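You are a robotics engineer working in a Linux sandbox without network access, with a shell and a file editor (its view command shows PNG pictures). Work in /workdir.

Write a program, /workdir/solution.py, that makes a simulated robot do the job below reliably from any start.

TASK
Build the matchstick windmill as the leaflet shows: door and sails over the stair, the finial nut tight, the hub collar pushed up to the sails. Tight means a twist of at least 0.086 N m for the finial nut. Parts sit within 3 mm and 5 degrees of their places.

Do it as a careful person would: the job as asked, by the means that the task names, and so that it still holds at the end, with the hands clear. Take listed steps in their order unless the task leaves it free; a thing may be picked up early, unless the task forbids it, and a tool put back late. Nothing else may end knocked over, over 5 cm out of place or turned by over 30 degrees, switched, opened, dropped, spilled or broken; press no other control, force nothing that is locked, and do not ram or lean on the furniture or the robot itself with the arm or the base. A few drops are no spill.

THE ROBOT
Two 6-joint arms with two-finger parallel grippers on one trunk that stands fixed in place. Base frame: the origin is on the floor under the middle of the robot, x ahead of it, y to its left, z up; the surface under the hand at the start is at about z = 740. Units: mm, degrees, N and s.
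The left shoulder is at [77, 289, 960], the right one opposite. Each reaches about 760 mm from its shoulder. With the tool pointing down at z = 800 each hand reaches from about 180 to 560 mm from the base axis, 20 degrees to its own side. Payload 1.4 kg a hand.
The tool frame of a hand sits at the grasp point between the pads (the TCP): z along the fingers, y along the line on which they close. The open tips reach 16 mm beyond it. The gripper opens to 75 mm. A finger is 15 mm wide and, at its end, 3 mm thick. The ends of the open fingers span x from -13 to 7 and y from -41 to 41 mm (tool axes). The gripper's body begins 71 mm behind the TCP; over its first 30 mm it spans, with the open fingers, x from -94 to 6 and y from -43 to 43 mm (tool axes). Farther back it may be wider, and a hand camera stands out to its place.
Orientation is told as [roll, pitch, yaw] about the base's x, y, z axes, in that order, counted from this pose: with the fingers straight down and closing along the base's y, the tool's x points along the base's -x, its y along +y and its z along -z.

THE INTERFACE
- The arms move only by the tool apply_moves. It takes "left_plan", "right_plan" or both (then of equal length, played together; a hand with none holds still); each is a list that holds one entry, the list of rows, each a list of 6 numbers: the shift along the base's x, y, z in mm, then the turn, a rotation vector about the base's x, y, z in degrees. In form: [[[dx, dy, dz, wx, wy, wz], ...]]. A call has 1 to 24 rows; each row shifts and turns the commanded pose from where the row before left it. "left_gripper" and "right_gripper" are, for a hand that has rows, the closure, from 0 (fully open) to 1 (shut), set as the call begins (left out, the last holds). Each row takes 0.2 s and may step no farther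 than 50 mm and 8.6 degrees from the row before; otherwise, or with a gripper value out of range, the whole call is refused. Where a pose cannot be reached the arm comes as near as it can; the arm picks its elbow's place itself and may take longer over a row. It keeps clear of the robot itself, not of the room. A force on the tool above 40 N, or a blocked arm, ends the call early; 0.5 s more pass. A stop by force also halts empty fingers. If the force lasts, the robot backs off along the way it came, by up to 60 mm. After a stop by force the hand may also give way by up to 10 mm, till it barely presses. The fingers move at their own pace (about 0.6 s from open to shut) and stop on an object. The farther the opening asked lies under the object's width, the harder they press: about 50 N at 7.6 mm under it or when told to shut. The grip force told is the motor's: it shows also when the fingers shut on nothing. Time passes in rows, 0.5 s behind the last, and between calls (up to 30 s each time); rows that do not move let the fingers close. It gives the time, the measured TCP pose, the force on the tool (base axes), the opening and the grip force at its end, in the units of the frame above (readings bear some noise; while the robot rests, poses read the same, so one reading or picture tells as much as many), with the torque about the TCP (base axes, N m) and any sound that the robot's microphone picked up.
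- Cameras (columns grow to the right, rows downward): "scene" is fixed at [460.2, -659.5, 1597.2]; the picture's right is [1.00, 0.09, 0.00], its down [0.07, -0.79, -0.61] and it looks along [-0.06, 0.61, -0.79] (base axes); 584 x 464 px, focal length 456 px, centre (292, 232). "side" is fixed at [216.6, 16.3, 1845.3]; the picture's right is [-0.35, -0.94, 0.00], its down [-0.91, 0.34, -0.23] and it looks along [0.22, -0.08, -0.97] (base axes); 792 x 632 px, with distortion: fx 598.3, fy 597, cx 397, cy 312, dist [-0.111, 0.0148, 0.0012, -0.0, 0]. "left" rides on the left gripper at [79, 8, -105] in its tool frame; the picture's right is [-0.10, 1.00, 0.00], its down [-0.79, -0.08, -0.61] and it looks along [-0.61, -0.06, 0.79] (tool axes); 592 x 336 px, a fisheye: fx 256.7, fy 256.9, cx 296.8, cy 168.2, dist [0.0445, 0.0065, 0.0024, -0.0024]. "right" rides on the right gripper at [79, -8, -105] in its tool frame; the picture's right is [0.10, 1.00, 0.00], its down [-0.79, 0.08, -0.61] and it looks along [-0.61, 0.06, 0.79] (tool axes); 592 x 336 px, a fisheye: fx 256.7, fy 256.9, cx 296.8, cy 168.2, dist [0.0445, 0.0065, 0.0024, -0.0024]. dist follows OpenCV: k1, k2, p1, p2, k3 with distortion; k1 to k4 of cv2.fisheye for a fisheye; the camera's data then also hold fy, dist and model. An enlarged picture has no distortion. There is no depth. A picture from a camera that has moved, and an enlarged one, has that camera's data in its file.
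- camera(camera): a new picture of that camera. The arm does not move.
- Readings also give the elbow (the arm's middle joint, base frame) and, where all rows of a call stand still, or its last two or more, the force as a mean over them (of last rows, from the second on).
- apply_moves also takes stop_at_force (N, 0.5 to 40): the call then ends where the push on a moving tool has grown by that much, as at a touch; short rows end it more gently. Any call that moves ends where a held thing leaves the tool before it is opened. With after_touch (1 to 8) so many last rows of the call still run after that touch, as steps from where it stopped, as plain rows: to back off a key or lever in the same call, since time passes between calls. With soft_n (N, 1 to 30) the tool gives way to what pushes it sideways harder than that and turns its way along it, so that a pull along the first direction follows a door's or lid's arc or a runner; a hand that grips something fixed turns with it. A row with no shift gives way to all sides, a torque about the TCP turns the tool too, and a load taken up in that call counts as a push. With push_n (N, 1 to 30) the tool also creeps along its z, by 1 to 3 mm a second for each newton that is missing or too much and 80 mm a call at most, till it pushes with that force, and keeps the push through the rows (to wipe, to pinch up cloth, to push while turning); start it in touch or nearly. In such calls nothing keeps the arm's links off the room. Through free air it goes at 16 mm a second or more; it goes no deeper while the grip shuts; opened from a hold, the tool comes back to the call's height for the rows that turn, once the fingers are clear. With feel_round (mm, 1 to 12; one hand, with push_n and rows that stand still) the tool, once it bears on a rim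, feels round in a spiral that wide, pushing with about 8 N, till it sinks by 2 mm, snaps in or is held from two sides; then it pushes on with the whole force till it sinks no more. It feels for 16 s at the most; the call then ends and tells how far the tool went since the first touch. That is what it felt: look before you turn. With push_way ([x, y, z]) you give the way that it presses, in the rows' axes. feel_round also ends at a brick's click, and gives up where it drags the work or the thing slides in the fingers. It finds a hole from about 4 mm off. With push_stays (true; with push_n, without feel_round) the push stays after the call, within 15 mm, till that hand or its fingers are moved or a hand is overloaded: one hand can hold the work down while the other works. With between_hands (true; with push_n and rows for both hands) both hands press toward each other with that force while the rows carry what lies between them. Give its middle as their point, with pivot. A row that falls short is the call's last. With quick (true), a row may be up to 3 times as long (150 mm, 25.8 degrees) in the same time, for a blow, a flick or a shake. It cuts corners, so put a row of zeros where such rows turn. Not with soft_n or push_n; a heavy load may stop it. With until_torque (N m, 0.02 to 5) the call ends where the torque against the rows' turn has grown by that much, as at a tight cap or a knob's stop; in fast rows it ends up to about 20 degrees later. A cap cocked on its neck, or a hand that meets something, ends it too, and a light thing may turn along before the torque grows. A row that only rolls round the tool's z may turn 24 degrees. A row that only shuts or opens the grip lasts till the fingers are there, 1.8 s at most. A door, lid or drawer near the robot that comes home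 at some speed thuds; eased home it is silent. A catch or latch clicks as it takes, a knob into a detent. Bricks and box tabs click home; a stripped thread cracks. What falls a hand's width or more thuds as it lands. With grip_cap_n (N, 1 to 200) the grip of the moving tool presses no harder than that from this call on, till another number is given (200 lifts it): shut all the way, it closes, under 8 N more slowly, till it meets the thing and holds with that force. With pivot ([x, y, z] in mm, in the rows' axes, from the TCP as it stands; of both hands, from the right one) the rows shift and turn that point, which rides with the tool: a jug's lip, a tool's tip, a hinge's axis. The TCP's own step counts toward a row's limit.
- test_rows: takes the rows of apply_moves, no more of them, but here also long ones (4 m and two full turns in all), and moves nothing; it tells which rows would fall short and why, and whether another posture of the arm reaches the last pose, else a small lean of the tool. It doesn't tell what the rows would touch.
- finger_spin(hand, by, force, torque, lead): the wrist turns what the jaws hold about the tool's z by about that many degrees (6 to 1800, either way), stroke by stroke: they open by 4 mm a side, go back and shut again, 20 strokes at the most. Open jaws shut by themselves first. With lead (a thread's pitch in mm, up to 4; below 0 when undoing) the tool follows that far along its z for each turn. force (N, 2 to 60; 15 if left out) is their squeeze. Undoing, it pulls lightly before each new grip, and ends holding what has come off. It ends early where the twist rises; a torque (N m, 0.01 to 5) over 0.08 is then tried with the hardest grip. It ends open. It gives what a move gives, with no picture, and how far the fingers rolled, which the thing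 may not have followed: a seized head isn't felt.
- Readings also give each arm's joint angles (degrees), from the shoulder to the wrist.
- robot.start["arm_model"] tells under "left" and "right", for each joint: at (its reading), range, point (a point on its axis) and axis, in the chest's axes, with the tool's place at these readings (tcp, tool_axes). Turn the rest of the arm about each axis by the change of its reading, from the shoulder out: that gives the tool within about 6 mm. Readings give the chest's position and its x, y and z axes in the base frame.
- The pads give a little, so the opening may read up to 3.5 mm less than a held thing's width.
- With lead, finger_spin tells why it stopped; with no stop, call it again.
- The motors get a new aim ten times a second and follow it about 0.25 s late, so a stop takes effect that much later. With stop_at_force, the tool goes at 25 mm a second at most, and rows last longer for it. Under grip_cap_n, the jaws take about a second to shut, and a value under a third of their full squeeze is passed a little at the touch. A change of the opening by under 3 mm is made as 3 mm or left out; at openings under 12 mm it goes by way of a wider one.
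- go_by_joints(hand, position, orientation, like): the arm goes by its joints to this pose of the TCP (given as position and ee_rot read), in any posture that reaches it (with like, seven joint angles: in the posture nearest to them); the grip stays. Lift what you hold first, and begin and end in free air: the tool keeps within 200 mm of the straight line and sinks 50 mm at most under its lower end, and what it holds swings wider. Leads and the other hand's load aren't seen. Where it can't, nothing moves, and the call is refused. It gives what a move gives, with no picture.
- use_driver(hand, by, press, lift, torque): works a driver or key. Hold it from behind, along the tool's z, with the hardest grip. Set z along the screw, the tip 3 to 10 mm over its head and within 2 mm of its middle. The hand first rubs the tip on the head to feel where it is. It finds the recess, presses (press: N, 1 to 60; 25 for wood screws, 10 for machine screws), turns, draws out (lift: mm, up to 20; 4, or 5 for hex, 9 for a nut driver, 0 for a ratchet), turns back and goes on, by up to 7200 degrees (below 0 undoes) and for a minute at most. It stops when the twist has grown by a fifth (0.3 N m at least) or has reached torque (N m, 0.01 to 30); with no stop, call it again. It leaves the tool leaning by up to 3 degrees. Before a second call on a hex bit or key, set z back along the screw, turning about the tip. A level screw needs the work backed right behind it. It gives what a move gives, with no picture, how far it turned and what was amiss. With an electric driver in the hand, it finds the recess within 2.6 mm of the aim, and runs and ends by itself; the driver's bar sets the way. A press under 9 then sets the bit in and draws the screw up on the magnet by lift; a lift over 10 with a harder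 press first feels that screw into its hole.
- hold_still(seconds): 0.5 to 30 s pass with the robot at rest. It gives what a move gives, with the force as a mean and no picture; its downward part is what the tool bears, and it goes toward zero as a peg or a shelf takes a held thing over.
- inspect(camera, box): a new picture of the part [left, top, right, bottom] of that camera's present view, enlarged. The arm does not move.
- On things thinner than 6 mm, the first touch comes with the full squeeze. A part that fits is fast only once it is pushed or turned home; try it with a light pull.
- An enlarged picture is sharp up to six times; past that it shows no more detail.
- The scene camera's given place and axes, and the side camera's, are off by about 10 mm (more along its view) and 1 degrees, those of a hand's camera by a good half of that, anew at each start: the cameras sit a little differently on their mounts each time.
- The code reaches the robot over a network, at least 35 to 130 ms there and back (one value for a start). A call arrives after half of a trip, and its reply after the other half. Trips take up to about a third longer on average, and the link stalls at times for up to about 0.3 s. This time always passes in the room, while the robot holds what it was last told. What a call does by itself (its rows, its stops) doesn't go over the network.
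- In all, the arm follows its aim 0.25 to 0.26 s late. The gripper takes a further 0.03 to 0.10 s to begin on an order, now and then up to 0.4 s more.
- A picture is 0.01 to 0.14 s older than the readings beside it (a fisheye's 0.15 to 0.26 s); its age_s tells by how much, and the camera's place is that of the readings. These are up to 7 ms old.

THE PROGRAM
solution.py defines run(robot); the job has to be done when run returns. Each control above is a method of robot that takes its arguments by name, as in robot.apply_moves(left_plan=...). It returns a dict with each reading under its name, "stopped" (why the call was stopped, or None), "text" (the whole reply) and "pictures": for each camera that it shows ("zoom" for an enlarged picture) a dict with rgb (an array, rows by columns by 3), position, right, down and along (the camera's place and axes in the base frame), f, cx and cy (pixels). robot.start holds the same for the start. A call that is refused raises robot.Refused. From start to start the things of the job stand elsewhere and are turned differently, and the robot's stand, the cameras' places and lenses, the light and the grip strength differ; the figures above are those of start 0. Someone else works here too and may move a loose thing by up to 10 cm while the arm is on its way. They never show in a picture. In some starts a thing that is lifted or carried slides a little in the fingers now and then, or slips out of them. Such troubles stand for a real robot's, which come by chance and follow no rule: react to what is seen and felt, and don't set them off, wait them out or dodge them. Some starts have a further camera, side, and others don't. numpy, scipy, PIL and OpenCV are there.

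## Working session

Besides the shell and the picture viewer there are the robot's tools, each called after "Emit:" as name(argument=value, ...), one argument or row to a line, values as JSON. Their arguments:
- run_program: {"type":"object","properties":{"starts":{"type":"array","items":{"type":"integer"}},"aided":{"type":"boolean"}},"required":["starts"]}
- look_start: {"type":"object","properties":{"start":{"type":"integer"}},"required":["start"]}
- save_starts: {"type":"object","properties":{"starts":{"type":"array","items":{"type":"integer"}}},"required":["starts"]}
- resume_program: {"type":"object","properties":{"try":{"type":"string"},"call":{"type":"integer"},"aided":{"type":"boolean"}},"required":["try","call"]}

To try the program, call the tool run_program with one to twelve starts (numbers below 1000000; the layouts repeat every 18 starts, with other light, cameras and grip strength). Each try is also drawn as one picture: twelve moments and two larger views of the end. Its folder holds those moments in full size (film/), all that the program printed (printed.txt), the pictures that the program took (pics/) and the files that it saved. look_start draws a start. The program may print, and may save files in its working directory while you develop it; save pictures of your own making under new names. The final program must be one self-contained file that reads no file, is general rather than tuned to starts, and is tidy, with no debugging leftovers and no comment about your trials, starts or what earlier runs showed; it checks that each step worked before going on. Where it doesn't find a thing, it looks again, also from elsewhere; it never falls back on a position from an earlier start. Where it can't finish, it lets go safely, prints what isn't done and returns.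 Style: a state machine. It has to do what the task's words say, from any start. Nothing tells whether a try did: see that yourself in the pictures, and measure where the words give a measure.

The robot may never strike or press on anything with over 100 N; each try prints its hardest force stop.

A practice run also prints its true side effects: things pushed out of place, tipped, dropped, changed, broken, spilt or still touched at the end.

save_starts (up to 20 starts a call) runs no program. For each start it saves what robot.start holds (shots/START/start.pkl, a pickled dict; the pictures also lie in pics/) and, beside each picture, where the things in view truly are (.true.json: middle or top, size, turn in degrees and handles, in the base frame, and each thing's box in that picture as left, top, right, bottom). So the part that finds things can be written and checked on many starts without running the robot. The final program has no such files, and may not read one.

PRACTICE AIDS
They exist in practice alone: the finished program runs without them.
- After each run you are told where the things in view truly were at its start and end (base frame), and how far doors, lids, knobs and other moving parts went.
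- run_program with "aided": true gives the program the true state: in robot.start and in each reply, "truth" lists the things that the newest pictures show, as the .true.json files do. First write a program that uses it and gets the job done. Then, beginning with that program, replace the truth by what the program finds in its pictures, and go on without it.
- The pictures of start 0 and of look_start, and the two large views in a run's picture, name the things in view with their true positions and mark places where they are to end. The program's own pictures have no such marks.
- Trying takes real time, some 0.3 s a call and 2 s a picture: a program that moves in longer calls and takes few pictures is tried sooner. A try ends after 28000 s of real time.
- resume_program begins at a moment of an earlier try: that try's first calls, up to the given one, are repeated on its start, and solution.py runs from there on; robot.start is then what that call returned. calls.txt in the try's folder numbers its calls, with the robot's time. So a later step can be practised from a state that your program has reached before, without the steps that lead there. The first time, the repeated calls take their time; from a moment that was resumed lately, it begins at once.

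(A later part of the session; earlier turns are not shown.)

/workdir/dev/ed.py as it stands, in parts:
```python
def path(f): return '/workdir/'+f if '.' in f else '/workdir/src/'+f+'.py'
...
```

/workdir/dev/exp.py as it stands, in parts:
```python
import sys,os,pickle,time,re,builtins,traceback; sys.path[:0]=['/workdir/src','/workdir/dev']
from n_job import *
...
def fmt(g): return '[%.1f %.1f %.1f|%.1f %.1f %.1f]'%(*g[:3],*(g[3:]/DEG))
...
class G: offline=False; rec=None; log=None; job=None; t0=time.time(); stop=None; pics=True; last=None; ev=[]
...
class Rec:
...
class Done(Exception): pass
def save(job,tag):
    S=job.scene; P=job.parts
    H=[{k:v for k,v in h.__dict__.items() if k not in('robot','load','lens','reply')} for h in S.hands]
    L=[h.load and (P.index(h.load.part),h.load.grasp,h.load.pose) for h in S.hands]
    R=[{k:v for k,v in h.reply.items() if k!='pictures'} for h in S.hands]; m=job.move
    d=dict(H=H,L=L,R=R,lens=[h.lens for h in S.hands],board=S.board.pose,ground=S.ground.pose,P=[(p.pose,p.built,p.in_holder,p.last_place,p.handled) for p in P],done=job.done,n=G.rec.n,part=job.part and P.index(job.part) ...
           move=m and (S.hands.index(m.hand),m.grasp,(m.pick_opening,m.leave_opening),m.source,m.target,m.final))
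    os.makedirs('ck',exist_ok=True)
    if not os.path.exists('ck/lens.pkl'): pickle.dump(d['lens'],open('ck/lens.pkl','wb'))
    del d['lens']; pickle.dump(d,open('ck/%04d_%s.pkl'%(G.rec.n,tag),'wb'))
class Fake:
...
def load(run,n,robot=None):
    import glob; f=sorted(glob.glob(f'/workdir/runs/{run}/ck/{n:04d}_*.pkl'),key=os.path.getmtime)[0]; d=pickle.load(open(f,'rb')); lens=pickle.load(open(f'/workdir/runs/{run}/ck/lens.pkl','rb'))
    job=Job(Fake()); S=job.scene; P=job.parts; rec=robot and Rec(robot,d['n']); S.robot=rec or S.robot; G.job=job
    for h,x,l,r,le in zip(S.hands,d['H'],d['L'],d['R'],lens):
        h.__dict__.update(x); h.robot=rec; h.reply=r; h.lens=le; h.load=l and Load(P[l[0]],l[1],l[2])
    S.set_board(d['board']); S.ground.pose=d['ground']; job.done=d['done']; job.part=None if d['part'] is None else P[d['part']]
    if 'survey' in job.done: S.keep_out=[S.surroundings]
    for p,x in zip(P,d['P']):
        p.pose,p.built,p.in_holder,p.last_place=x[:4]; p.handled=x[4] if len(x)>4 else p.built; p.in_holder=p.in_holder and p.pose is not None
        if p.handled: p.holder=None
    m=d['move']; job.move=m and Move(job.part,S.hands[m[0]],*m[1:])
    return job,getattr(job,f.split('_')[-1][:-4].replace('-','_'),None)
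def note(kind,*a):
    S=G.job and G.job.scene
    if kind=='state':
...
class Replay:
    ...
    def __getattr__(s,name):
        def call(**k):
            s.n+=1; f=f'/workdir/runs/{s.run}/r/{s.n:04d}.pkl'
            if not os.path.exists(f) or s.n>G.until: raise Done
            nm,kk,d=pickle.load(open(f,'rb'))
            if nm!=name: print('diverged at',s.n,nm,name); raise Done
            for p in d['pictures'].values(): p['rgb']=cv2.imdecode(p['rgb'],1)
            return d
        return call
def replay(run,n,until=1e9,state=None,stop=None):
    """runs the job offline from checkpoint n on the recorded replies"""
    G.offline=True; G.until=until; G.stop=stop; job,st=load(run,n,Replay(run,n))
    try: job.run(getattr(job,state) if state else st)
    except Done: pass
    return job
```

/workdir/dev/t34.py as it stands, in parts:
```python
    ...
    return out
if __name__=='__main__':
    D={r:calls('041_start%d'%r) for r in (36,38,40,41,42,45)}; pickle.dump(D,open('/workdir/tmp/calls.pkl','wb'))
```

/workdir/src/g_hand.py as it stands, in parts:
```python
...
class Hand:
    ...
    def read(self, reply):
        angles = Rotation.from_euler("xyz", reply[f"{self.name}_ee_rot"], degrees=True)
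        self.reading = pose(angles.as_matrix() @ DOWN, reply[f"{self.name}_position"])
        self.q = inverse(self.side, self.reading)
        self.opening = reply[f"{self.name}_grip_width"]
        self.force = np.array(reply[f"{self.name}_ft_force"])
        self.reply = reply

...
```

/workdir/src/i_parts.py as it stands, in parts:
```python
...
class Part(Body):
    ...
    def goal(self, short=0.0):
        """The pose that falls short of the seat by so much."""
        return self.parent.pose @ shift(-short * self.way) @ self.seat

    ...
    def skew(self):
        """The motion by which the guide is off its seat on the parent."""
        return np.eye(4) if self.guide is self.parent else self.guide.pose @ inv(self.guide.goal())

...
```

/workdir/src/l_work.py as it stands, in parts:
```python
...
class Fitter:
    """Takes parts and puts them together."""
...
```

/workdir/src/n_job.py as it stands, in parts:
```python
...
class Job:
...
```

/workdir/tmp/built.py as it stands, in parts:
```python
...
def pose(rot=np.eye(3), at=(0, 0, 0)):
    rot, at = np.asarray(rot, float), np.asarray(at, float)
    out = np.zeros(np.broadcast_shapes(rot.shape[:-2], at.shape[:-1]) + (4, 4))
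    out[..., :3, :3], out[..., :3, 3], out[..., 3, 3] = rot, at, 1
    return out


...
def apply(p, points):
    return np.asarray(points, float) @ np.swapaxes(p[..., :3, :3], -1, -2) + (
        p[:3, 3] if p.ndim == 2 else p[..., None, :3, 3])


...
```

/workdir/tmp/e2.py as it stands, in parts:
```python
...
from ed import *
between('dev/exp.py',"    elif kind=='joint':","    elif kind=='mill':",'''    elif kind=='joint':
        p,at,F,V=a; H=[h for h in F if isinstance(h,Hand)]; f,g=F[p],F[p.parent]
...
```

```bash
cd /workdir && grep -n "def sight_load" -A42 src/k_find.py; grep -n "def look\b" -A22 src/h_scene.py; grep -n "def adopt" -A22 src/h_scene.py; grep -n "def watch" -A40 src/h_scene.py; grep -n "def place_camera" -A50 src/h_scene.py
```

```text
346:    def sight_load(self, hand, views, thorough=False):
347-        """Finds how a part sits in a hand, also after it has slid or turned between the pads."""
348-        part, tool = hand.load.part, views[0].tool
349-        evidence, others = [self.evidence(view, part) for view in views], self.scene.bodies([part])
350-        doubt = oriented(spread([2.5, 0.5, 2.5], [1.2, 5, 1.2]), tool)
351-
352-        def sight(at, slack=1):
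353-            return Sighting(part, at, carried(doubt * slack, at[:3, 3] - tool[:3, 3]), evidence, others, 3)
354-
355-        def departure(poses):
356-            return norm(gaps(poses @ inv(hand.load.pose), tool[None]) * [1, 1, 1, 30, 30, 30]) / 4
357-
358-        found = [sight(tool @ hand.load.pose)]
359-        if found[0].share < 0.6 or not found[0].good:
360-            slides = np.stack(np.meshgrid(range(-15, 16, 3), 0, range(-15, 22, 3)), -1).reshape(-1, 3)
361-            poses = (tool @ pose(turn(Y, np.arange(-48, 49, 6) * DEG)[:, None], slides)
362-                     @ hand.load.pose).reshape(-1, 4, 4)
363-            scores = sum(e.weigh(part.skin, poses)[0] for e in evidence) / 100 - departure(poses)
364-            for _ in range(4):
365-                best = poses[scores.argmax()]
366-                found.append(sight(best, 4))
367-                scores[norm(gaps(poses, best[None]) * [1, 1, 1, 30, 30, 30]) < 7] = -np.inf
368-        best = max(found, key=lambda s: s.merit - departure(s.pose[None])[0])
369-        if thorough:
370-            rival = max([sight(best.pose @ turned) for turned in part.lookalikes] + [best], key=lambda s: s.merit)
371-            best = rival if rival.merit > best.merit + 2 else best
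372-        note('load', part, best, tool @ hand.load.pose, len(found))  #dev
373-        if not best.sharp and (best.share < 0.35 or best.colour < 0):
374-            raise Unseen(f"the {part.name} is not seen in the hand")
375-        hand.load.pose = inv(tool) @ best.pose
247:    def look(self, hand, point, radius, strained=False):
248-        """A view of a ball in the room, with the camera's place checked against the mat or else the mill.
249-
250-        An arm that presses on something is bent beyond its readings, so nothing is learnt from it.
251-        """
252-        view = self.picture(hand, point, radius)
253-        if self.place_camera(hand, view, learn=not strained):
254-            return view
255-        if not strained and hand.model.strayed(hand.q) > NEW_POSTURE:
256-            self.locate(hand)
257-        strayed = np.inf if strained else hand.model.strayed(hand.q)
258-        view.pose, lever = hand.tool @ view.mount, hand.tool[:3, :3] @ view.mount[:3, 3]
259-        doubt = (3 + min(strayed, 10)) * ArmModel.SCATTER
260-        view.doubt = carried(doubt + 2 * (strayed > NEW_POSTURE) * hand.model.uncertainty(hand.q, hand.play), lever)
261-        if strayed > NEW_POSTURE and not strained and self.place_by_mill(view, view.doubt):
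262-            hand.model.correct(hand.q, hand.play, view.tool)
263-        view.screens[0].pose = view.tool
264-        return view
265-
266-    def place_by_mill(self, view, doubt):
267-        """Moves a view's camera to where the built parts say it is; tells whether they do."""
268-        built, expected = [part for part in self.parts if part.built], view.pose
269-        fit = fit_camera(view, doubt, None, built + [self.ground], self.bodies(built + [self.ground]), 6)
276:    def adopt(self, hands, views):
277-        """Takes over for the arms' models where a fit has put their cameras."""
278-        for hand, view in zip(hands, views):
279-            hand.model.correct(hand.q, hand.play, view.tool)
280-
281-    def picture(self, hand, point, radius):
282-        view = hand.picture(point, radius)
283-        view.screens += self.other(hand).outline()
284-        return view
285-
286-    def locate(self, hand, reach=2.0):
287-        """Checks a camera's place from a wide picture of the mat where it sees the most of it."""
288-        camera = hand.tool @ hand.mount
289-        points = apply(self.board.pose, Grid.PIECES[::7, 2:])
290-        sights = points - camera[:3, 3]
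291-        local = unit(sights) @ camera[:3, :3]
292-        shown = (local[:, 2] > 0.5) & (np.abs(local[:, 1]) < 0.55) & (unit(sights)[:, 2] < -0.35)
293-        screens = self.bodies([self.board]) + [hand.gripper()] + hand.arm()[:3] + self.other(hand).outline()
294-        shown[shown] = cast(camera[:3, 3], unit(sights[shown]), screens)[3] < 0
295-        if shown.sum() < 10:
296-            return False
297-        near = (local[shown] @ local[shown].T > np.cos(24 * DEG)) / norm(sights[shown]) ** 2
298-        middle = np.average(points[shown], 0, near[near.sum(1).argmax()])
225:    def watch(self, hand, points, subjects, sweep=()):
226-        """Puts a hand where its camera sees some points across the line of sight of the other hand's.
227-
228-        It keeps clear of the poses through which the other hand is going to sweep.
229-        """
230-        other, middle = self.other(hand), points.mean(0)
231-        theirs = unit(middle - (other.tool @ other.mount)[:3, 3])
232-        tools, sights = self.viewpoints(hand, middle, (230, 290, 360))
233-        costs = (unit(sights) @ theirs) ** 2 * 3 + norm(sights) / 300 + (unit(sights)[:, 2] + 0.42) ** 2 * 8
234-        for tool in sweep:
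235-            clear = self.room_between_arms(hand, tools, tool) > 35
236-            tools, costs = tools[clear], costs[clear]
237-        self.go_to_best(hand, tools, costs, points, subjects)
238-
239-    # Looking
240-
241-    def bodies(self, without=()):
242-        """All parts and fixtures where they are, held ones too."""
243-        held = [Body(h.load.part.shape, h.tool @ h.load.pose) for h in self.hands
244-                if h.load and h.load.part not in without]
245-        return self.standing(without) + held
246-
247-    def look(self, hand, point, radius, strained=False):
248-        """A view of a ball in the room, with the camera's place checked against the mat or else the mill.
249-
250-        An arm that presses on something is bent beyond its readings, so nothing is learnt from it.
251-        """
252-        view = self.picture(hand, point, radius)
253-        if self.place_camera(hand, view, learn=not strained):
254-            return view
255-        if not strained and hand.model.strayed(hand.q) > NEW_POSTURE:
256-            self.locate(hand)
257-        strayed = np.inf if strained else hand.model.strayed(hand.q)
258-        view.pose, lever = hand.tool @ view.mount, hand.tool[:3, :3] @ view.mount[:3, 3]
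259-        doubt = (3 + min(strayed, 10)) * ArmModel.SCATTER
260-        view.doubt = carried(doubt + 2 * (strayed > NEW_POSTURE) * hand.model.uncertainty(hand.q, hand.play), lever)
261-        if strayed > NEW_POSTURE and not strained and self.place_by_mill(view, view.doubt):
262-            hand.model.correct(hand.q, hand.play, view.tool)
263-        view.screens[0].pose = view.tool
264-        return view
265-
301:    def place_camera(self, hand, view, reach=2.0, learn=True):
302-        """Moves a view's camera to where the mat says it is, and teaches the arm's model that."""
303-        tool, others = hand.tool, self.bodies([self.board, self.ground])
304-        lever, expected = view.pose[:3, 3] - tool[:3, 3], view.pose
305-        doubt, fits = carried(hand.model.uncertainty(hand.q, hand.play), lever), []
306-        for widening, distance in ((2 if learn else 8, reach), (40, max(reach, 8))):
307-            if not fits or fits[0][0].share < 0.72 and fits[0][0].expected > 100 and len(hand.model.sightings) > 2:
308-                view.pose = expected
309-                fits.append((fit_camera(view, widening * doubt, self.board, [self.ground], others, distance), widening))
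310-        fit, widening = max(fits, key=lambda option: option[0].count - option[1] / 4)
311-        view.fit = fit  #dev
312-        if fit.share < 0.65 or fit.count < 100:
313-            view.pose = expected
314-            return False
315-        view.pose, view.doubt = fit.pose, widening * doubt
316-        if learn:
317-            self.balance(hand, view, others + [self.ground])
318-            hand.model.learn(hand.q, hand.play, view.tool, carried(fit.doubt, -lever))
319-        view.doubt = np.linalg.inv(np.linalg.inv(fit.doubt) / 4 + np.linalg.inv(view.doubt))
320-        view.screens[0].pose = view.tool
321-        return True
322-
323-    def balance(self, hand, view, others):
324-        """Sets the camera's colour gains so that the mat has its known colour."""
325-        uv = np.stack(np.meshgrid(*(np.linspace(20, n - 20, 16) for n in view.size)), -1).reshape(-1, 2)
326-        uv = uv[view.cast(uv, [self.board] + others + view.screens)[1] == MAT]
327-        if len(uv) > 40:
328-            rgb = sample(cv2.blur(np.float32(view.rgb), (7, 7)), uv)
329-            seen = np.median(rgb / (rgb.mean(1, keepdims=True) + 1), 0)
330-            hand.gain = hand.gain * np.clip(MAT_COLOUR / seen * seen.mean(), 0.9, 1.1) ** 0.5
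331-
332-    def measure_mount(self, hand):
333-        """Finds how the camera sits on the hand from a picture of the open fingers."""
334-        view = hand.picture(apply(hand.tool, (0, 0, 0)), 72)
335-        view.pose, view.screens = view.mount, []
336-        shape = Shape(finger_solids(hand.opening)[:4], 1.5)
337-        view.screens = [Body(Shape([box((-94, 8), 130, (-100, -42), BLACK)], 200), np.eye(4))]
338-        fit = fit_shape(shape, np.eye(4), spread(8, 0.5), [view], [], 9)
339-        if fit.share > 0.45:
340-            hand.mount_error, hand.mount_known = inv(fit.pose) @ hand.mount_error, True
341-        return fit
342-
343-    def ground_in(self, view):
344-        """The outline in a view of the green ground and, roughly, its middle in the room; or None."""
345-        red, green, blue = np.moveaxis(cv2.GaussianBlur(np.float32(view.rgb), (0, 0), 2), 2, 0)
346-        green = (green > 1.06 * np.maximum(red, blue) + 2).astype(np.uint8)
347-        best, least = None, 0.55
348-        for outline in cv2.findContours(green, cv2.RETR_EXTERNAL, cv2.CHAIN_APPROX_NONE)[0]:
349-            outline = outline[:, 0].astype(float)
350-            if len(outline) > 80 and view.shows(outline).all():
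351-                flat = view.on_plane(outline, MAT_HEIGHT + GROUND_SIZE[2])[:, :2].astype(np.float32)
```

```bash
cd /workdir && cat src/n_job.py && diff -rq src tmp/src_041 | head -20; cat dev/t33.py; for r in runs/041_start*; do echo $r $(ls $r/ck | tr '\n' ' ' | sed 's/.pkl//g' | rev | cut -c1-420 | rev); done
```

```text
from m_screw import *

# ----------------------------------------------------------------------------
# The job, as a state machine: each state does one step and gives the next state
# ----------------------------------------------------------------------------

SETBACKS_ALLOWED = 10   # for each part


class Job:
    def __init__(self, robot):
        self.scene = Scene(robot)
        self.parts = self.scene.parts = make_parts(self.scene.ground)
        self.finder = Finder(self.scene)
        self.worker = Screwer(self.scene, self.finder)
        named = {part.name: part for part in self.parts}
        self.roof, self.nut = named["roof"], named["finial nut"]
        self.tower = self.parts[self.parts.index(named["door tier"]):self.parts.index(self.roof)]
        self.part, self.move = None, None
        self.done, self.setbacks, self.twists = set(), collections.Counter(), 0

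    def run(self, state=None):
        state = state or self.choose
        while state:
            note('state', self, state)  #dev
            try:
                state = state()
            except (Trouble, self.scene.robot.Refused) as trouble:
                print(f"setback: {trouble}")
                note('trouble', trouble)  #dev
                self.setbacks[self.part] += 1
                if state == self.give_up:
                    break
                state = self.recover if self.setbacks[self.part] <= SETBACKS_ALLOWED else self.give_up
        self.report()

    def choose(self):
        """Picks the first step that is not done."""
        if any(hand.load for hand in self.scene.hands):
            return self.plan
        if "calibrate" not in self.done:
            return self.calibrate
        if "survey" not in self.done:
            return self.survey
        for self.part in self.parts:
            if not self.part.built:
                return self.locate
            if self.part is self.nut and "tighten" not in self.done:
                return self.tighten
            if self.part is self.nut and "straighten" not in self.done:
                return self.review
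        return self.finish if "inspect" in self.done else self.inspect

    def calibrate(self):
        for hand in self.scene.hands:
            if len(hand.model.sightings) < 3:
                self.scene.calibrate(hand)
            self.scene.park(hand)
        self.done.add("calibrate")
        return self.choose

    def survey(self):
        for swing in (0, 40 * DEG):
            if any(part.pose is None and part.holder is None for part in self.parts):
                self.finder.survey(swing)
        self.scene.keep_out = [self.scene.surroundings]
        self.done.add("survey")
        return self.choose

    def locate(self):
        """Finds the next part: on its seat, if it may have got there, or else on the table."""
        part = self.part
        if part.handled and (part.pose is None or part.is_at_seat(part.pose)):
            self.worker.face_seat(part)
            if self.worker.check_seat(part, self.scene.hands[0]) is None:
                part.forget()
            elif part.is_seated():
                part.built = True
                return self.choose
            elif part.is_caught():
                return self.press_home
        if part.pose is None:
            self.finder.search(part)
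        self.finder.examine(part)
        return self.make_room

    def make_room(self):
        """Turns to a neighbour first, if that is in the way."""
        self.part = Planner(self.scene, self.part).hindrance() or self.part
        self.finder.examine(self.part)
        return self.plan

    def plan(self):
        """Plans the next carry: toward the seat, or aside for a part whose turn has not come."""
        planner = Planner(self.scene, self.part)
        self.move = planner.to_seat() if self.part is self.scene.next_part() else planner.to_mat()
        note('plan', planner, self.move)  #dev
        if not self.move.hand.load:
            return self.take
        return self.present if self.move.final else self.set_down

    def take(self):
        self.worker.take(self.part, self.move)
        return self.plan

    def set_down(self):
        self.worker.set_down(self.move)
        return self.choose

    def present(self):
        hand = self.move.hand
        meant = self.worker.present(self.move)
        mm, degrees = self.part.apart(meant, hand.load.pose)
        return self.join if mm < 3 and degrees < 8 else self.plan

    def join(self):
        hand = self.move.hand
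        self.worker.enter(hand)
        if self.part is self.nut:
            with contextlib.suppress(NoWay):
                self.worker.start_thread(hand)
        else:
            self.worker.push_home(hand)
        return self.let_go

    def press_home(self):
        """Pushes a part on that has stayed short of its seat."""
        part = self.part
        motions = [part.goal(share * part.miss(part.pose)[0]) @ inv(part.pose) for share in (0.5, 0)]
        self.move = Planner(self.scene, part).in_place(motions)
        self.worker.grip_on_seat(part, self.move)
        self.worker.push_home(self.move.hand)
        return self.let_go

    def let_go(self):
        part, hand = self.part, self.move.hand
        self.worker.let_go(hand, self.move.leave_opening)
        if self.worker.check_seat(part, hand) is None or not part.is_seated():
            raise Trouble(f"the {part.name} is not seen on its seat")
        part.built = True
        return self.choose

    def tighten(self):
        self.worker.screw_down(self.nut)
        self.done.add("tighten")
        return self.choose

    def review(self):
        """Looks the mill over; notes the parts that have come off it, and whether the tower is twisted."""
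        self.worker.face_mill()
        missing = self.worker.survey_mill(self.scene.hands)
        for part in reversed(missing):
            if not any(other.built and other.parent is part for other in self.parts):
                part.forget()
        if not self.nut.built:
            self.done -= {"tighten", "straighten"}
        if "tighten" in self.done and not missing and self.twists < 5 and self.worker.next_twist(self.tower, 1.5):
            return self.straighten
        self.done |= {"straighten"} if "tighten" in self.done else set()
        return self.choose

    def straighten(self):
        self.twists += 1
        self.worker.straighten(self.tower, self.roof)
        return self.review

    def inspect(self):
        """Looks the finished mill over, and checks once more that the collar is up to the sails."""
        if self.review() == self.straighten:
            return self.straighten
        if all(part.built for part in self.parts):
            collar = self.parts[-1]
            self.worker.face_seat(collar)
            collar.built = self.worker.check_seat(collar, self.scene.hands[0]) is not None and collar.is_seated()
            if not collar.built:
                raise Trouble("the hub collar is not seen up against the sails")
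            self.done.add("inspect")
        return self.choose

    def recover(self):
        """Gets the hands clear after a setback; if they keep coming, frees the hands and looks the mill over."""
        scene = self.scene
        if self.move:
            self.move.part.shunned.append((self.move.hand, self.move.grasp))
            self.move = None
        for hand in sorted(scene.hands, key=lambda hand: hand.load is not None):
            self.worker.get_clear(hand)
        holder = next((hand for hand in scene.hands if hand.load), None)
        if holder:
            with contextlib.suppress(NoWay):
                scene.park(scene.other(holder))
        if self.setbacks[self.part] % 3 or not self.parts[0].built:
            return self.choose
        if holder:
            self.worker.set_down(Planner(scene, holder.load.part).to_mat())
        return self.review

    def give_up(self):
        for hand in self.scene.hands:
            self.worker.get_clear(hand)
            if hand.load:
                self.worker.set_down(Planner(self.scene, hand.load.part).to_mat())
        return self.finish

    def finish(self):
        for hand in self.scene.hands:
            self.scene.park(hand)

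    def report(self):
        undone = [f"the {part.name} is not on" for part in self.parts if not part.built]
        undone += ["the finial nut is not tight"] * ("tighten" not in self.done)
        print("not done: " + "; ".join(undone) if undone else "the windmill is built")


def run(robot):
    Job(robot).run()
Files src/__pycache__/a_geometry.cpython-313.pyc and tmp/src_041/__pycache__/a_geometry.cpython-313.pyc differ
Files src/__pycache__/c_shapes.cpython-313.pyc and tmp/src_041/__pycache__/c_shapes.cpython-313.pyc differ
Files src/__pycache__/d_kit.cpython-313.pyc and tmp/src_041/__pycache__/d_kit.cpython-313.pyc differ
Files src/__pycache__/e_vision.cpython-313.pyc and tmp/src_041/__pycache__/e_vision.cpython-313.pyc differ
Files src/__pycache__/f_space.cpython-313.pyc and tmp/src_041/__pycache__/f_space.cpython-313.pyc differ
Files src/__pycache__/g_hand.cpython-313.pyc and tmp/src_041/__pycache__/g_hand.cpython-313.pyc differ
Files src/__pycache__/h_scene.cpython-313.pyc and tmp/src_041/__pycache__/h_scene.cpython-313.pyc differ
Files src/__pycache__/i_parts.cpython-313.pyc and tmp/src_041/__pycache__/i_parts.cpython-313.pyc differ
Files src/__pycache__/j_plan.cpython-313.pyc and tmp/src_041/__pycache__/j_plan.cpython-313.pyc differ
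Files src/__pycache__/k_find.cpython-313.pyc and tmp/src_041/__pycache__/k_find.cpython-313.pyc differ
Files src/__pycache__/l_work.cpython-313.pyc and tmp/src_041/__pycache__/l_work.cpython-313.pyc differ
Files src/__pycache__/m_screw.cpython-313.pyc and tmp/src_041/__pycache__/m_screw.cpython-313.pyc differ
Files src/__pycache__/n_job.cpython-313.pyc and tmp/src_041/__pycache__/n_job.cpython-313.pyc differ
Files src/g_hand.py and tmp/src_041/g_hand.py differ
Files src/h_scene.py and tmp/src_041/h_scene.py differ
Files src/i_parts.py and tmp/src_041/i_parts.py differ
Files src/j_plan.py and tmp/src_041/j_plan.py differ
Files src/k_find.py and tmp/src_041/k_find.py differ
Files src/l_work.py and tmp/src_041/l_work.py differ
Files src/n_job.py and tmp/src_041/n_job.py differ
from exp import *
G.pics=len(sys.argv)>4
replay(sys.argv[1],int(sys.argv[2]),int(sys.argv[3]))
runs/041_start36
runs/041_start38
runs/041_start40
runs/041_start41
runs/041_start42
runs/041_start45bash: rev: command not found
bash: rev: command not found
bash: rev: command not found
bash: rev: command not found
bash: rev: command not found
bash: rev: command not found
bash: rev: command not found
bash: rev: command not found
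bash: rev: command not found
bash: rev: command not found
bash: rev: command not found
bash: rev: command not found
```

```bash
cd /workdir && export OMP_NUM_THREADS=1 OPENBLAS_NUM_THREADS=1 && python3 - <<'E'
s=open('dev/exp.py').read()
s=s.replace("sys.path[:0]=['/workdir/src','/workdir/dev']","sys.path[:0]=[os.environ.get('SRC','/workdir/src'),'/workdir/dev']")
s=s.replace("def save(job,tag):\n","def snapshot(job):\n")
s=s.replace("""    os.makedirs('ck',exist_ok=True)
""","""    return d
def save(job,tag):
    d=snapshot(job); os.makedirs('ck',exist_ok=True)
""")
s=s.replace("""    job=Job(Fake()); S=job.scene; P=job.parts; rec=robot and Rec(robot,d['n']); S.robot=rec or S.robot; G.job=job
""","""    job=Job(Fake()); restore(job,d,lens,robot)
    return job,getattr(job,f.split('_')[-1][:-4].replace('-','_'),None)
def restore(job,d,lens,robot):
    S=job.scene; P=job.parts; rec=robot and Rec(robot,d['n']); S.robot=rec or S.robot; G.job=job
""")
s=s.replace("""m[1:])
    return job,getattr(job,f.split('_')[-1][:-4].replace('-','_'),None)
""","""m[1:])
""")
open('dev/exp.py','w').write(s)
E
cat > dev/ms.py <<'E'
"""collect RUN CK UNTIL : dump the state before each measure;  eval GLOB... : measure again from these"""
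from exp import *
import glob, io
def collect(run,n,until):
    old=Fitter.measure
    def measure(self,hand,strained=False,thorough=False):
        d=snapshot(G.job); del d['lens']; pickle.dump((run,d,self.scene.hands.index(hand),strained,thorough),open('/workdir/tmp/ms/%s_%04d_%s.pkl'%(run,G.rec.n,hand.load.part.name[:4].strip()),'wb'))
        return old(self,hand,strained,thorough)
    Fitter.measure=measure; G.pics=False; G.log=io.StringIO()
    if run.startswith('042'):
        import x42; G.offline=True; G.until=until
        try: x42.go(Replay(run,n),'041_start45',n,['peck','high','plain']*6)
        except Done: pass
    else: replay(run,n,until)
    print(run,'ended',G.rec.n)
def rel(p):
    R=p.parent.pose[:3,:3]; off=(apply(p.pose,p.mouth)-apply(p.skew()@p.goal(p.gate),p.mouth))@(p.skew()[:3,:3]@R); return np.r_[off,gap(p.skew()@p.goal(),p.pose)[3:]]
def evaluate(files,pics=False,each=None):
    job=Job(Fake()); G.offline=True; G.until=1e9; G.pics=pics
    for f in files:
        run,d,h,strained,thorough=pickle.load(open(f,'rb')); lr='041_start45' if run.startswith('042') else run
        restore(job,d,pickle.load(open(f'/workdir/runs/{lr}/ck/lens.pkl','rb')),Replay(run,d['n'])); hand=job.scene.hands[h]; G.log=io.StringIO()
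        if each: each(job,hand)
        try:
            given=job.worker.measure(hand,strained,thorough); L=[l for l in G.log.getvalue().split('\n') if 'joint' in l][-1]; sh=re.findall(r'\] (\d\.\d\d)',L)
            print(os.path.basename(f)[4:-4],'*' if strained else ' ',fmt(rel(hand.load.part)),'grip',fmt(hand.load.slip()) if hasattr(hand.load,'slip') else '',*sh,'g%.1f'%given)
        except (Trouble,Done) as t: print(os.path.basename(f)[4:-4],'!!',t)
if __name__=='__main__':
    if sys.argv[1]=='collect': collect(sys.argv[2],int(sys.argv[3]),int(sys.argv[4]))
    else: evaluate(sorted(f for g in sys.argv[2:] for f in glob.glob('/workdir/tmp/ms/'+g)),sys.argv[1]=='pics')
E
mkdir -p tmp/ms; for r in runs/041_start*; do echo $r $(grep -E "== (present|let_go)" $r/log.txt | grep -E "shaft|sail|collar" | awk '{printf "%s:%s:%s ",$1,substr($3,1,3),$4}'); done; (time python3 dev/ms.py collect 042_start45 654 9999) 2>&1 | tail -5; ls tmp/ms | wc -l
```

```text
runs/041_start36 772:pre:wind 872:let:wind
runs/041_start38 763:pre:wind 840:let:wind
runs/041_start40 629:pre:wind 635:pre:wind 665:let:wind 677:pre:red 750:let:red 766:pre:blue 828:let:blue 859:pre:hub 887:pre:hub
runs/041_start41 664:pre:wind 723:let:wind 740:pre:red 763:let:red 955:pre:wind 1037:pre:wind 1086:let:wind
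runs/041_start42 663:pre:wind 742:let:wind 755:pre:red 830:let:red 847:pre:blue 925:let:blue 947:pre:hub 956:pre:hub 1004:pre:hub 1028:pre:hub 1037:pre:hub 1051:pre:hub 1072:let:hub 1114:pre:hub 1138:let:hub
runs/041_start45 648:pre:wind 767:pre:wind 891:pre:wind 1040:pre:wind 1049:pre:wind 1077:let:wind 1133:let:wind 1146:pre:red 1169:let:red 1187:pre:blue 1191:pre:blue 1211:let:blue 1224:pre:hub 1327:pre:hub 1373:let:hub
042_start45 ended 955

real	1m2.723s
user	1m1.771s
sys	0m0.508s
71
```

```bash
cd /workdir && export OMP_NUM_THREADS=1 OPENBLAS_NUM_THREADS=1 SRC=/workdir/tmp/src_041 && cat > tmp/col.txt <<'E'
041_start36 772 872
041_start38 763 840
041_start40 635 665
041_start40 677 750
041_start40 766 828
041_start40 859 940
041_start41 664 723
041_start41 740 763
041_start42 663 742
041_start42 755 830
041_start42 847 925
041_start42 1051 1072
041_start45 1146 1169
041_start45 1191 1211
041_start45 1327 1373
E
time (cat tmp/col.txt | xargs -P2 -L1 python3 dev/ms.py collect 2>&1 | tail -40); ls tmp/ms | wc -l
```

```text
  File "/workdir/dev/exp.py", line 62, in restore
    m=d['move']; job.move=m and Move(job.part,S.hands[m[0]],*m[1:])
                                ~~~~^^^^^^^^^^^^^^^^^^^^^^^^^^^^^^^
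TypeError: Move.__init__() takes 7 positional arguments but 8 were given
041_start42 ended 1072
Traceback (most recent call last):
  File "/workdir/dev/ms.py", line 29, in <module>
    if sys.argv[1]=='collect': collect(sys.argv[2],int(sys.argv[3]),int(sys.argv[4]))
                               ~~~~~~~^^^^^^^^^^^^^^^^^^^^^^^^^^^^^^^^^^^^^^^^^^^^^^^
  File "/workdir/dev/ms.py", line 14, in collect
    else: replay(run,n,until)
          ~~~~~~^^^^^^^^^^^^^
  File "/workdir/dev/exp.py", line 128, in replay
    G.offline=True; G.until=until; G.stop=stop; job,st=load(run,n,Replay(run,n))
                                                       ~~~~^^^^^^^^^^^^^^^^^^^^^
  File "/workdir/dev/exp.py", line 51, in load
    job=Job(Fake()); restore(job,d,lens,robot)
                     ~~~~~~~^^^^^^^^^^^^^^^^^^
  File "/workdir/dev/exp.py", line 62, in restore
    m=d['move']; job.move=m and Move(job.part,S.hands[m[0]],*m[1:])
                                ~~~~^^^^^^^^^^^^^^^^^^^^^^^^^^^^^^^
TypeError: Move.__init__() takes 7 positional arguments but 8 were given
Traceback (most recent call last):
  File "/workdir/dev/ms.py", line 29, in <module>
    if sys.argv[1]=='collect': collect(sys.argv[2],int(sys.argv[3]),int(sys.argv[4]))
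                               ~~~~~~~^^^^^^^^^^^^^^^^^^^^^^^^^^^^^^^^^^^^^^^^^^^^^^^
  File "/workdir/dev/ms.py", line 14, in collect
    else: replay(run,n,until)
          ~~~~~~^^^^^^^^^^^^^
  File "/workdir/dev/exp.py", line 128, in replay
    G.offline=True; G.until=until; G.stop=stop; job,st=load(run,n,Replay(run,n))
                                                       ~~~~^^^^^^^^^^^^^^^^^^^^^
  File "/workdir/dev/exp.py", line 51, in load
    job=Job(Fake()); restore(job,d,lens,robot)
                     ~~~~~~~^^^^^^^^^^^^^^^^^^
  File "/workdir/dev/exp.py", line 62, in restore
    m=d['move']; job.move=m and Move(job.part,S.hands[m[0]],*m[1:])
                                ~~~~^^^^^^^^^^^^^^^^^^^^^^^^^^^^^^^
TypeError: Move.__init__() takes 7 positional arguments but 8 were given
041_start45 ended 1373
85
real	1m18.856s
user	2m14.665s
sys	0m3.707s
```

```bash
cd /workdir && export OMP_NUM_THREADS=1 OPENBLAS_NUM_THREADS=1 SRC=/workdir/tmp/src_041 && sed -i "s/job.move=m and Move(job.part,S.hands\[m\[0\]\],\*m\[1:\])/job.move=m and Move(*([] if 'src_041' in sys.path[0] else [job.part]),S.hands[m[0]],*m[1:])/" dev/exp.py && time (cat tmp/col.txt | xargs -P2 -L1 python3 dev/ms.py collect 2>&1 | tail -20); ls tmp/ms | wc -l
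```

```text
                                ~~~~^^^^^^^^^^^^^^^^^^^^^^^^^^^^^^^^^^^^^^^^^^^^^^^^^^^^^^^^^^^^^^^^^^^^^^^^
TypeError: Move.__init__() takes 7 positional arguments but 8 were given
Traceback (most recent call last):
  File "/workdir/dev/ms.py", line 29, in <module>
    if sys.argv[1]=='collect': collect(sys.argv[2],int(sys.argv[3]),int(sys.argv[4]))
                               ~~~~~~~^^^^^^^^^^^^^^^^^^^^^^^^^^^^^^^^^^^^^^^^^^^^^^^
  File "/workdir/dev/ms.py", line 14, in collect
    else: replay(run,n,until)
          ~~~~~~^^^^^^^^^^^^^
  File "/workdir/dev/exp.py", line 128, in replay
    G.offline=True; G.until=until; G.stop=stop; job,st=load(run,n,Replay(run,n))
                                                       ~~~~^^^^^^^^^^^^^^^^^^^^^
  File "/workdir/dev/exp.py", line 51, in load
    job=Job(Fake()); restore(job,d,lens,robot)
                     ~~~~~~~^^^^^^^^^^^^^^^^^^
  File "/workdir/dev/exp.py", line 62, in restore
    m=d['move']; job.move=m and Move(*([] if 'src_041' in sys.path[0] else [job.part]),S.hands[m[0]],*m[1:])
                                ~~~~^^^^^^^^^^^^^^^^^^^^^^^^^^^^^^^^^^^^^^^^^^^^^^^^^^^^^^^^^^^^^^^^^^^^^^^^
TypeError: Move.__init__() takes 7 positional arguments but 8 were given
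041_start45 ended 1373
85
real	1m13.319s
user	2m5.357s
sys	0m3.487s
```

```bash
cd /workdir && export OMP_NUM_THREADS=1 OPENBLAS_NUM_THREADS=1 SRC=/workdir/tmp/src_041 && sed -i "s/'src_041' in sys.path\[0\]/'src_041' in os.environ.get('SRC','')/" dev/exp.py && time (cat tmp/col.txt | xargs -P2 -L1 python3 dev/ms.py collect 2>&1 | tail -16); ls tmp/ms | wc -l
```

```text
041_start40 ended 828
diverged at 716 inspect apply_moves
041_start41 ended 715
setback: the hub collar and its seat are not seen well
diverged at 931 inspect apply_moves
041_start40 ended 930
diverged at 708 inspect apply_moves
041_start42 ended 707
041_start41 ended 763
041_start42 ended 830
diverged at 896 inspect apply_moves
041_start42 ended 895
041_start42 ended 1072
041_start45 ended 1169
041_start45 ended 1211
041_start45 ended 1373
195
real	2m19.537s
user	4m16.374s
sys	0m4.794s
```

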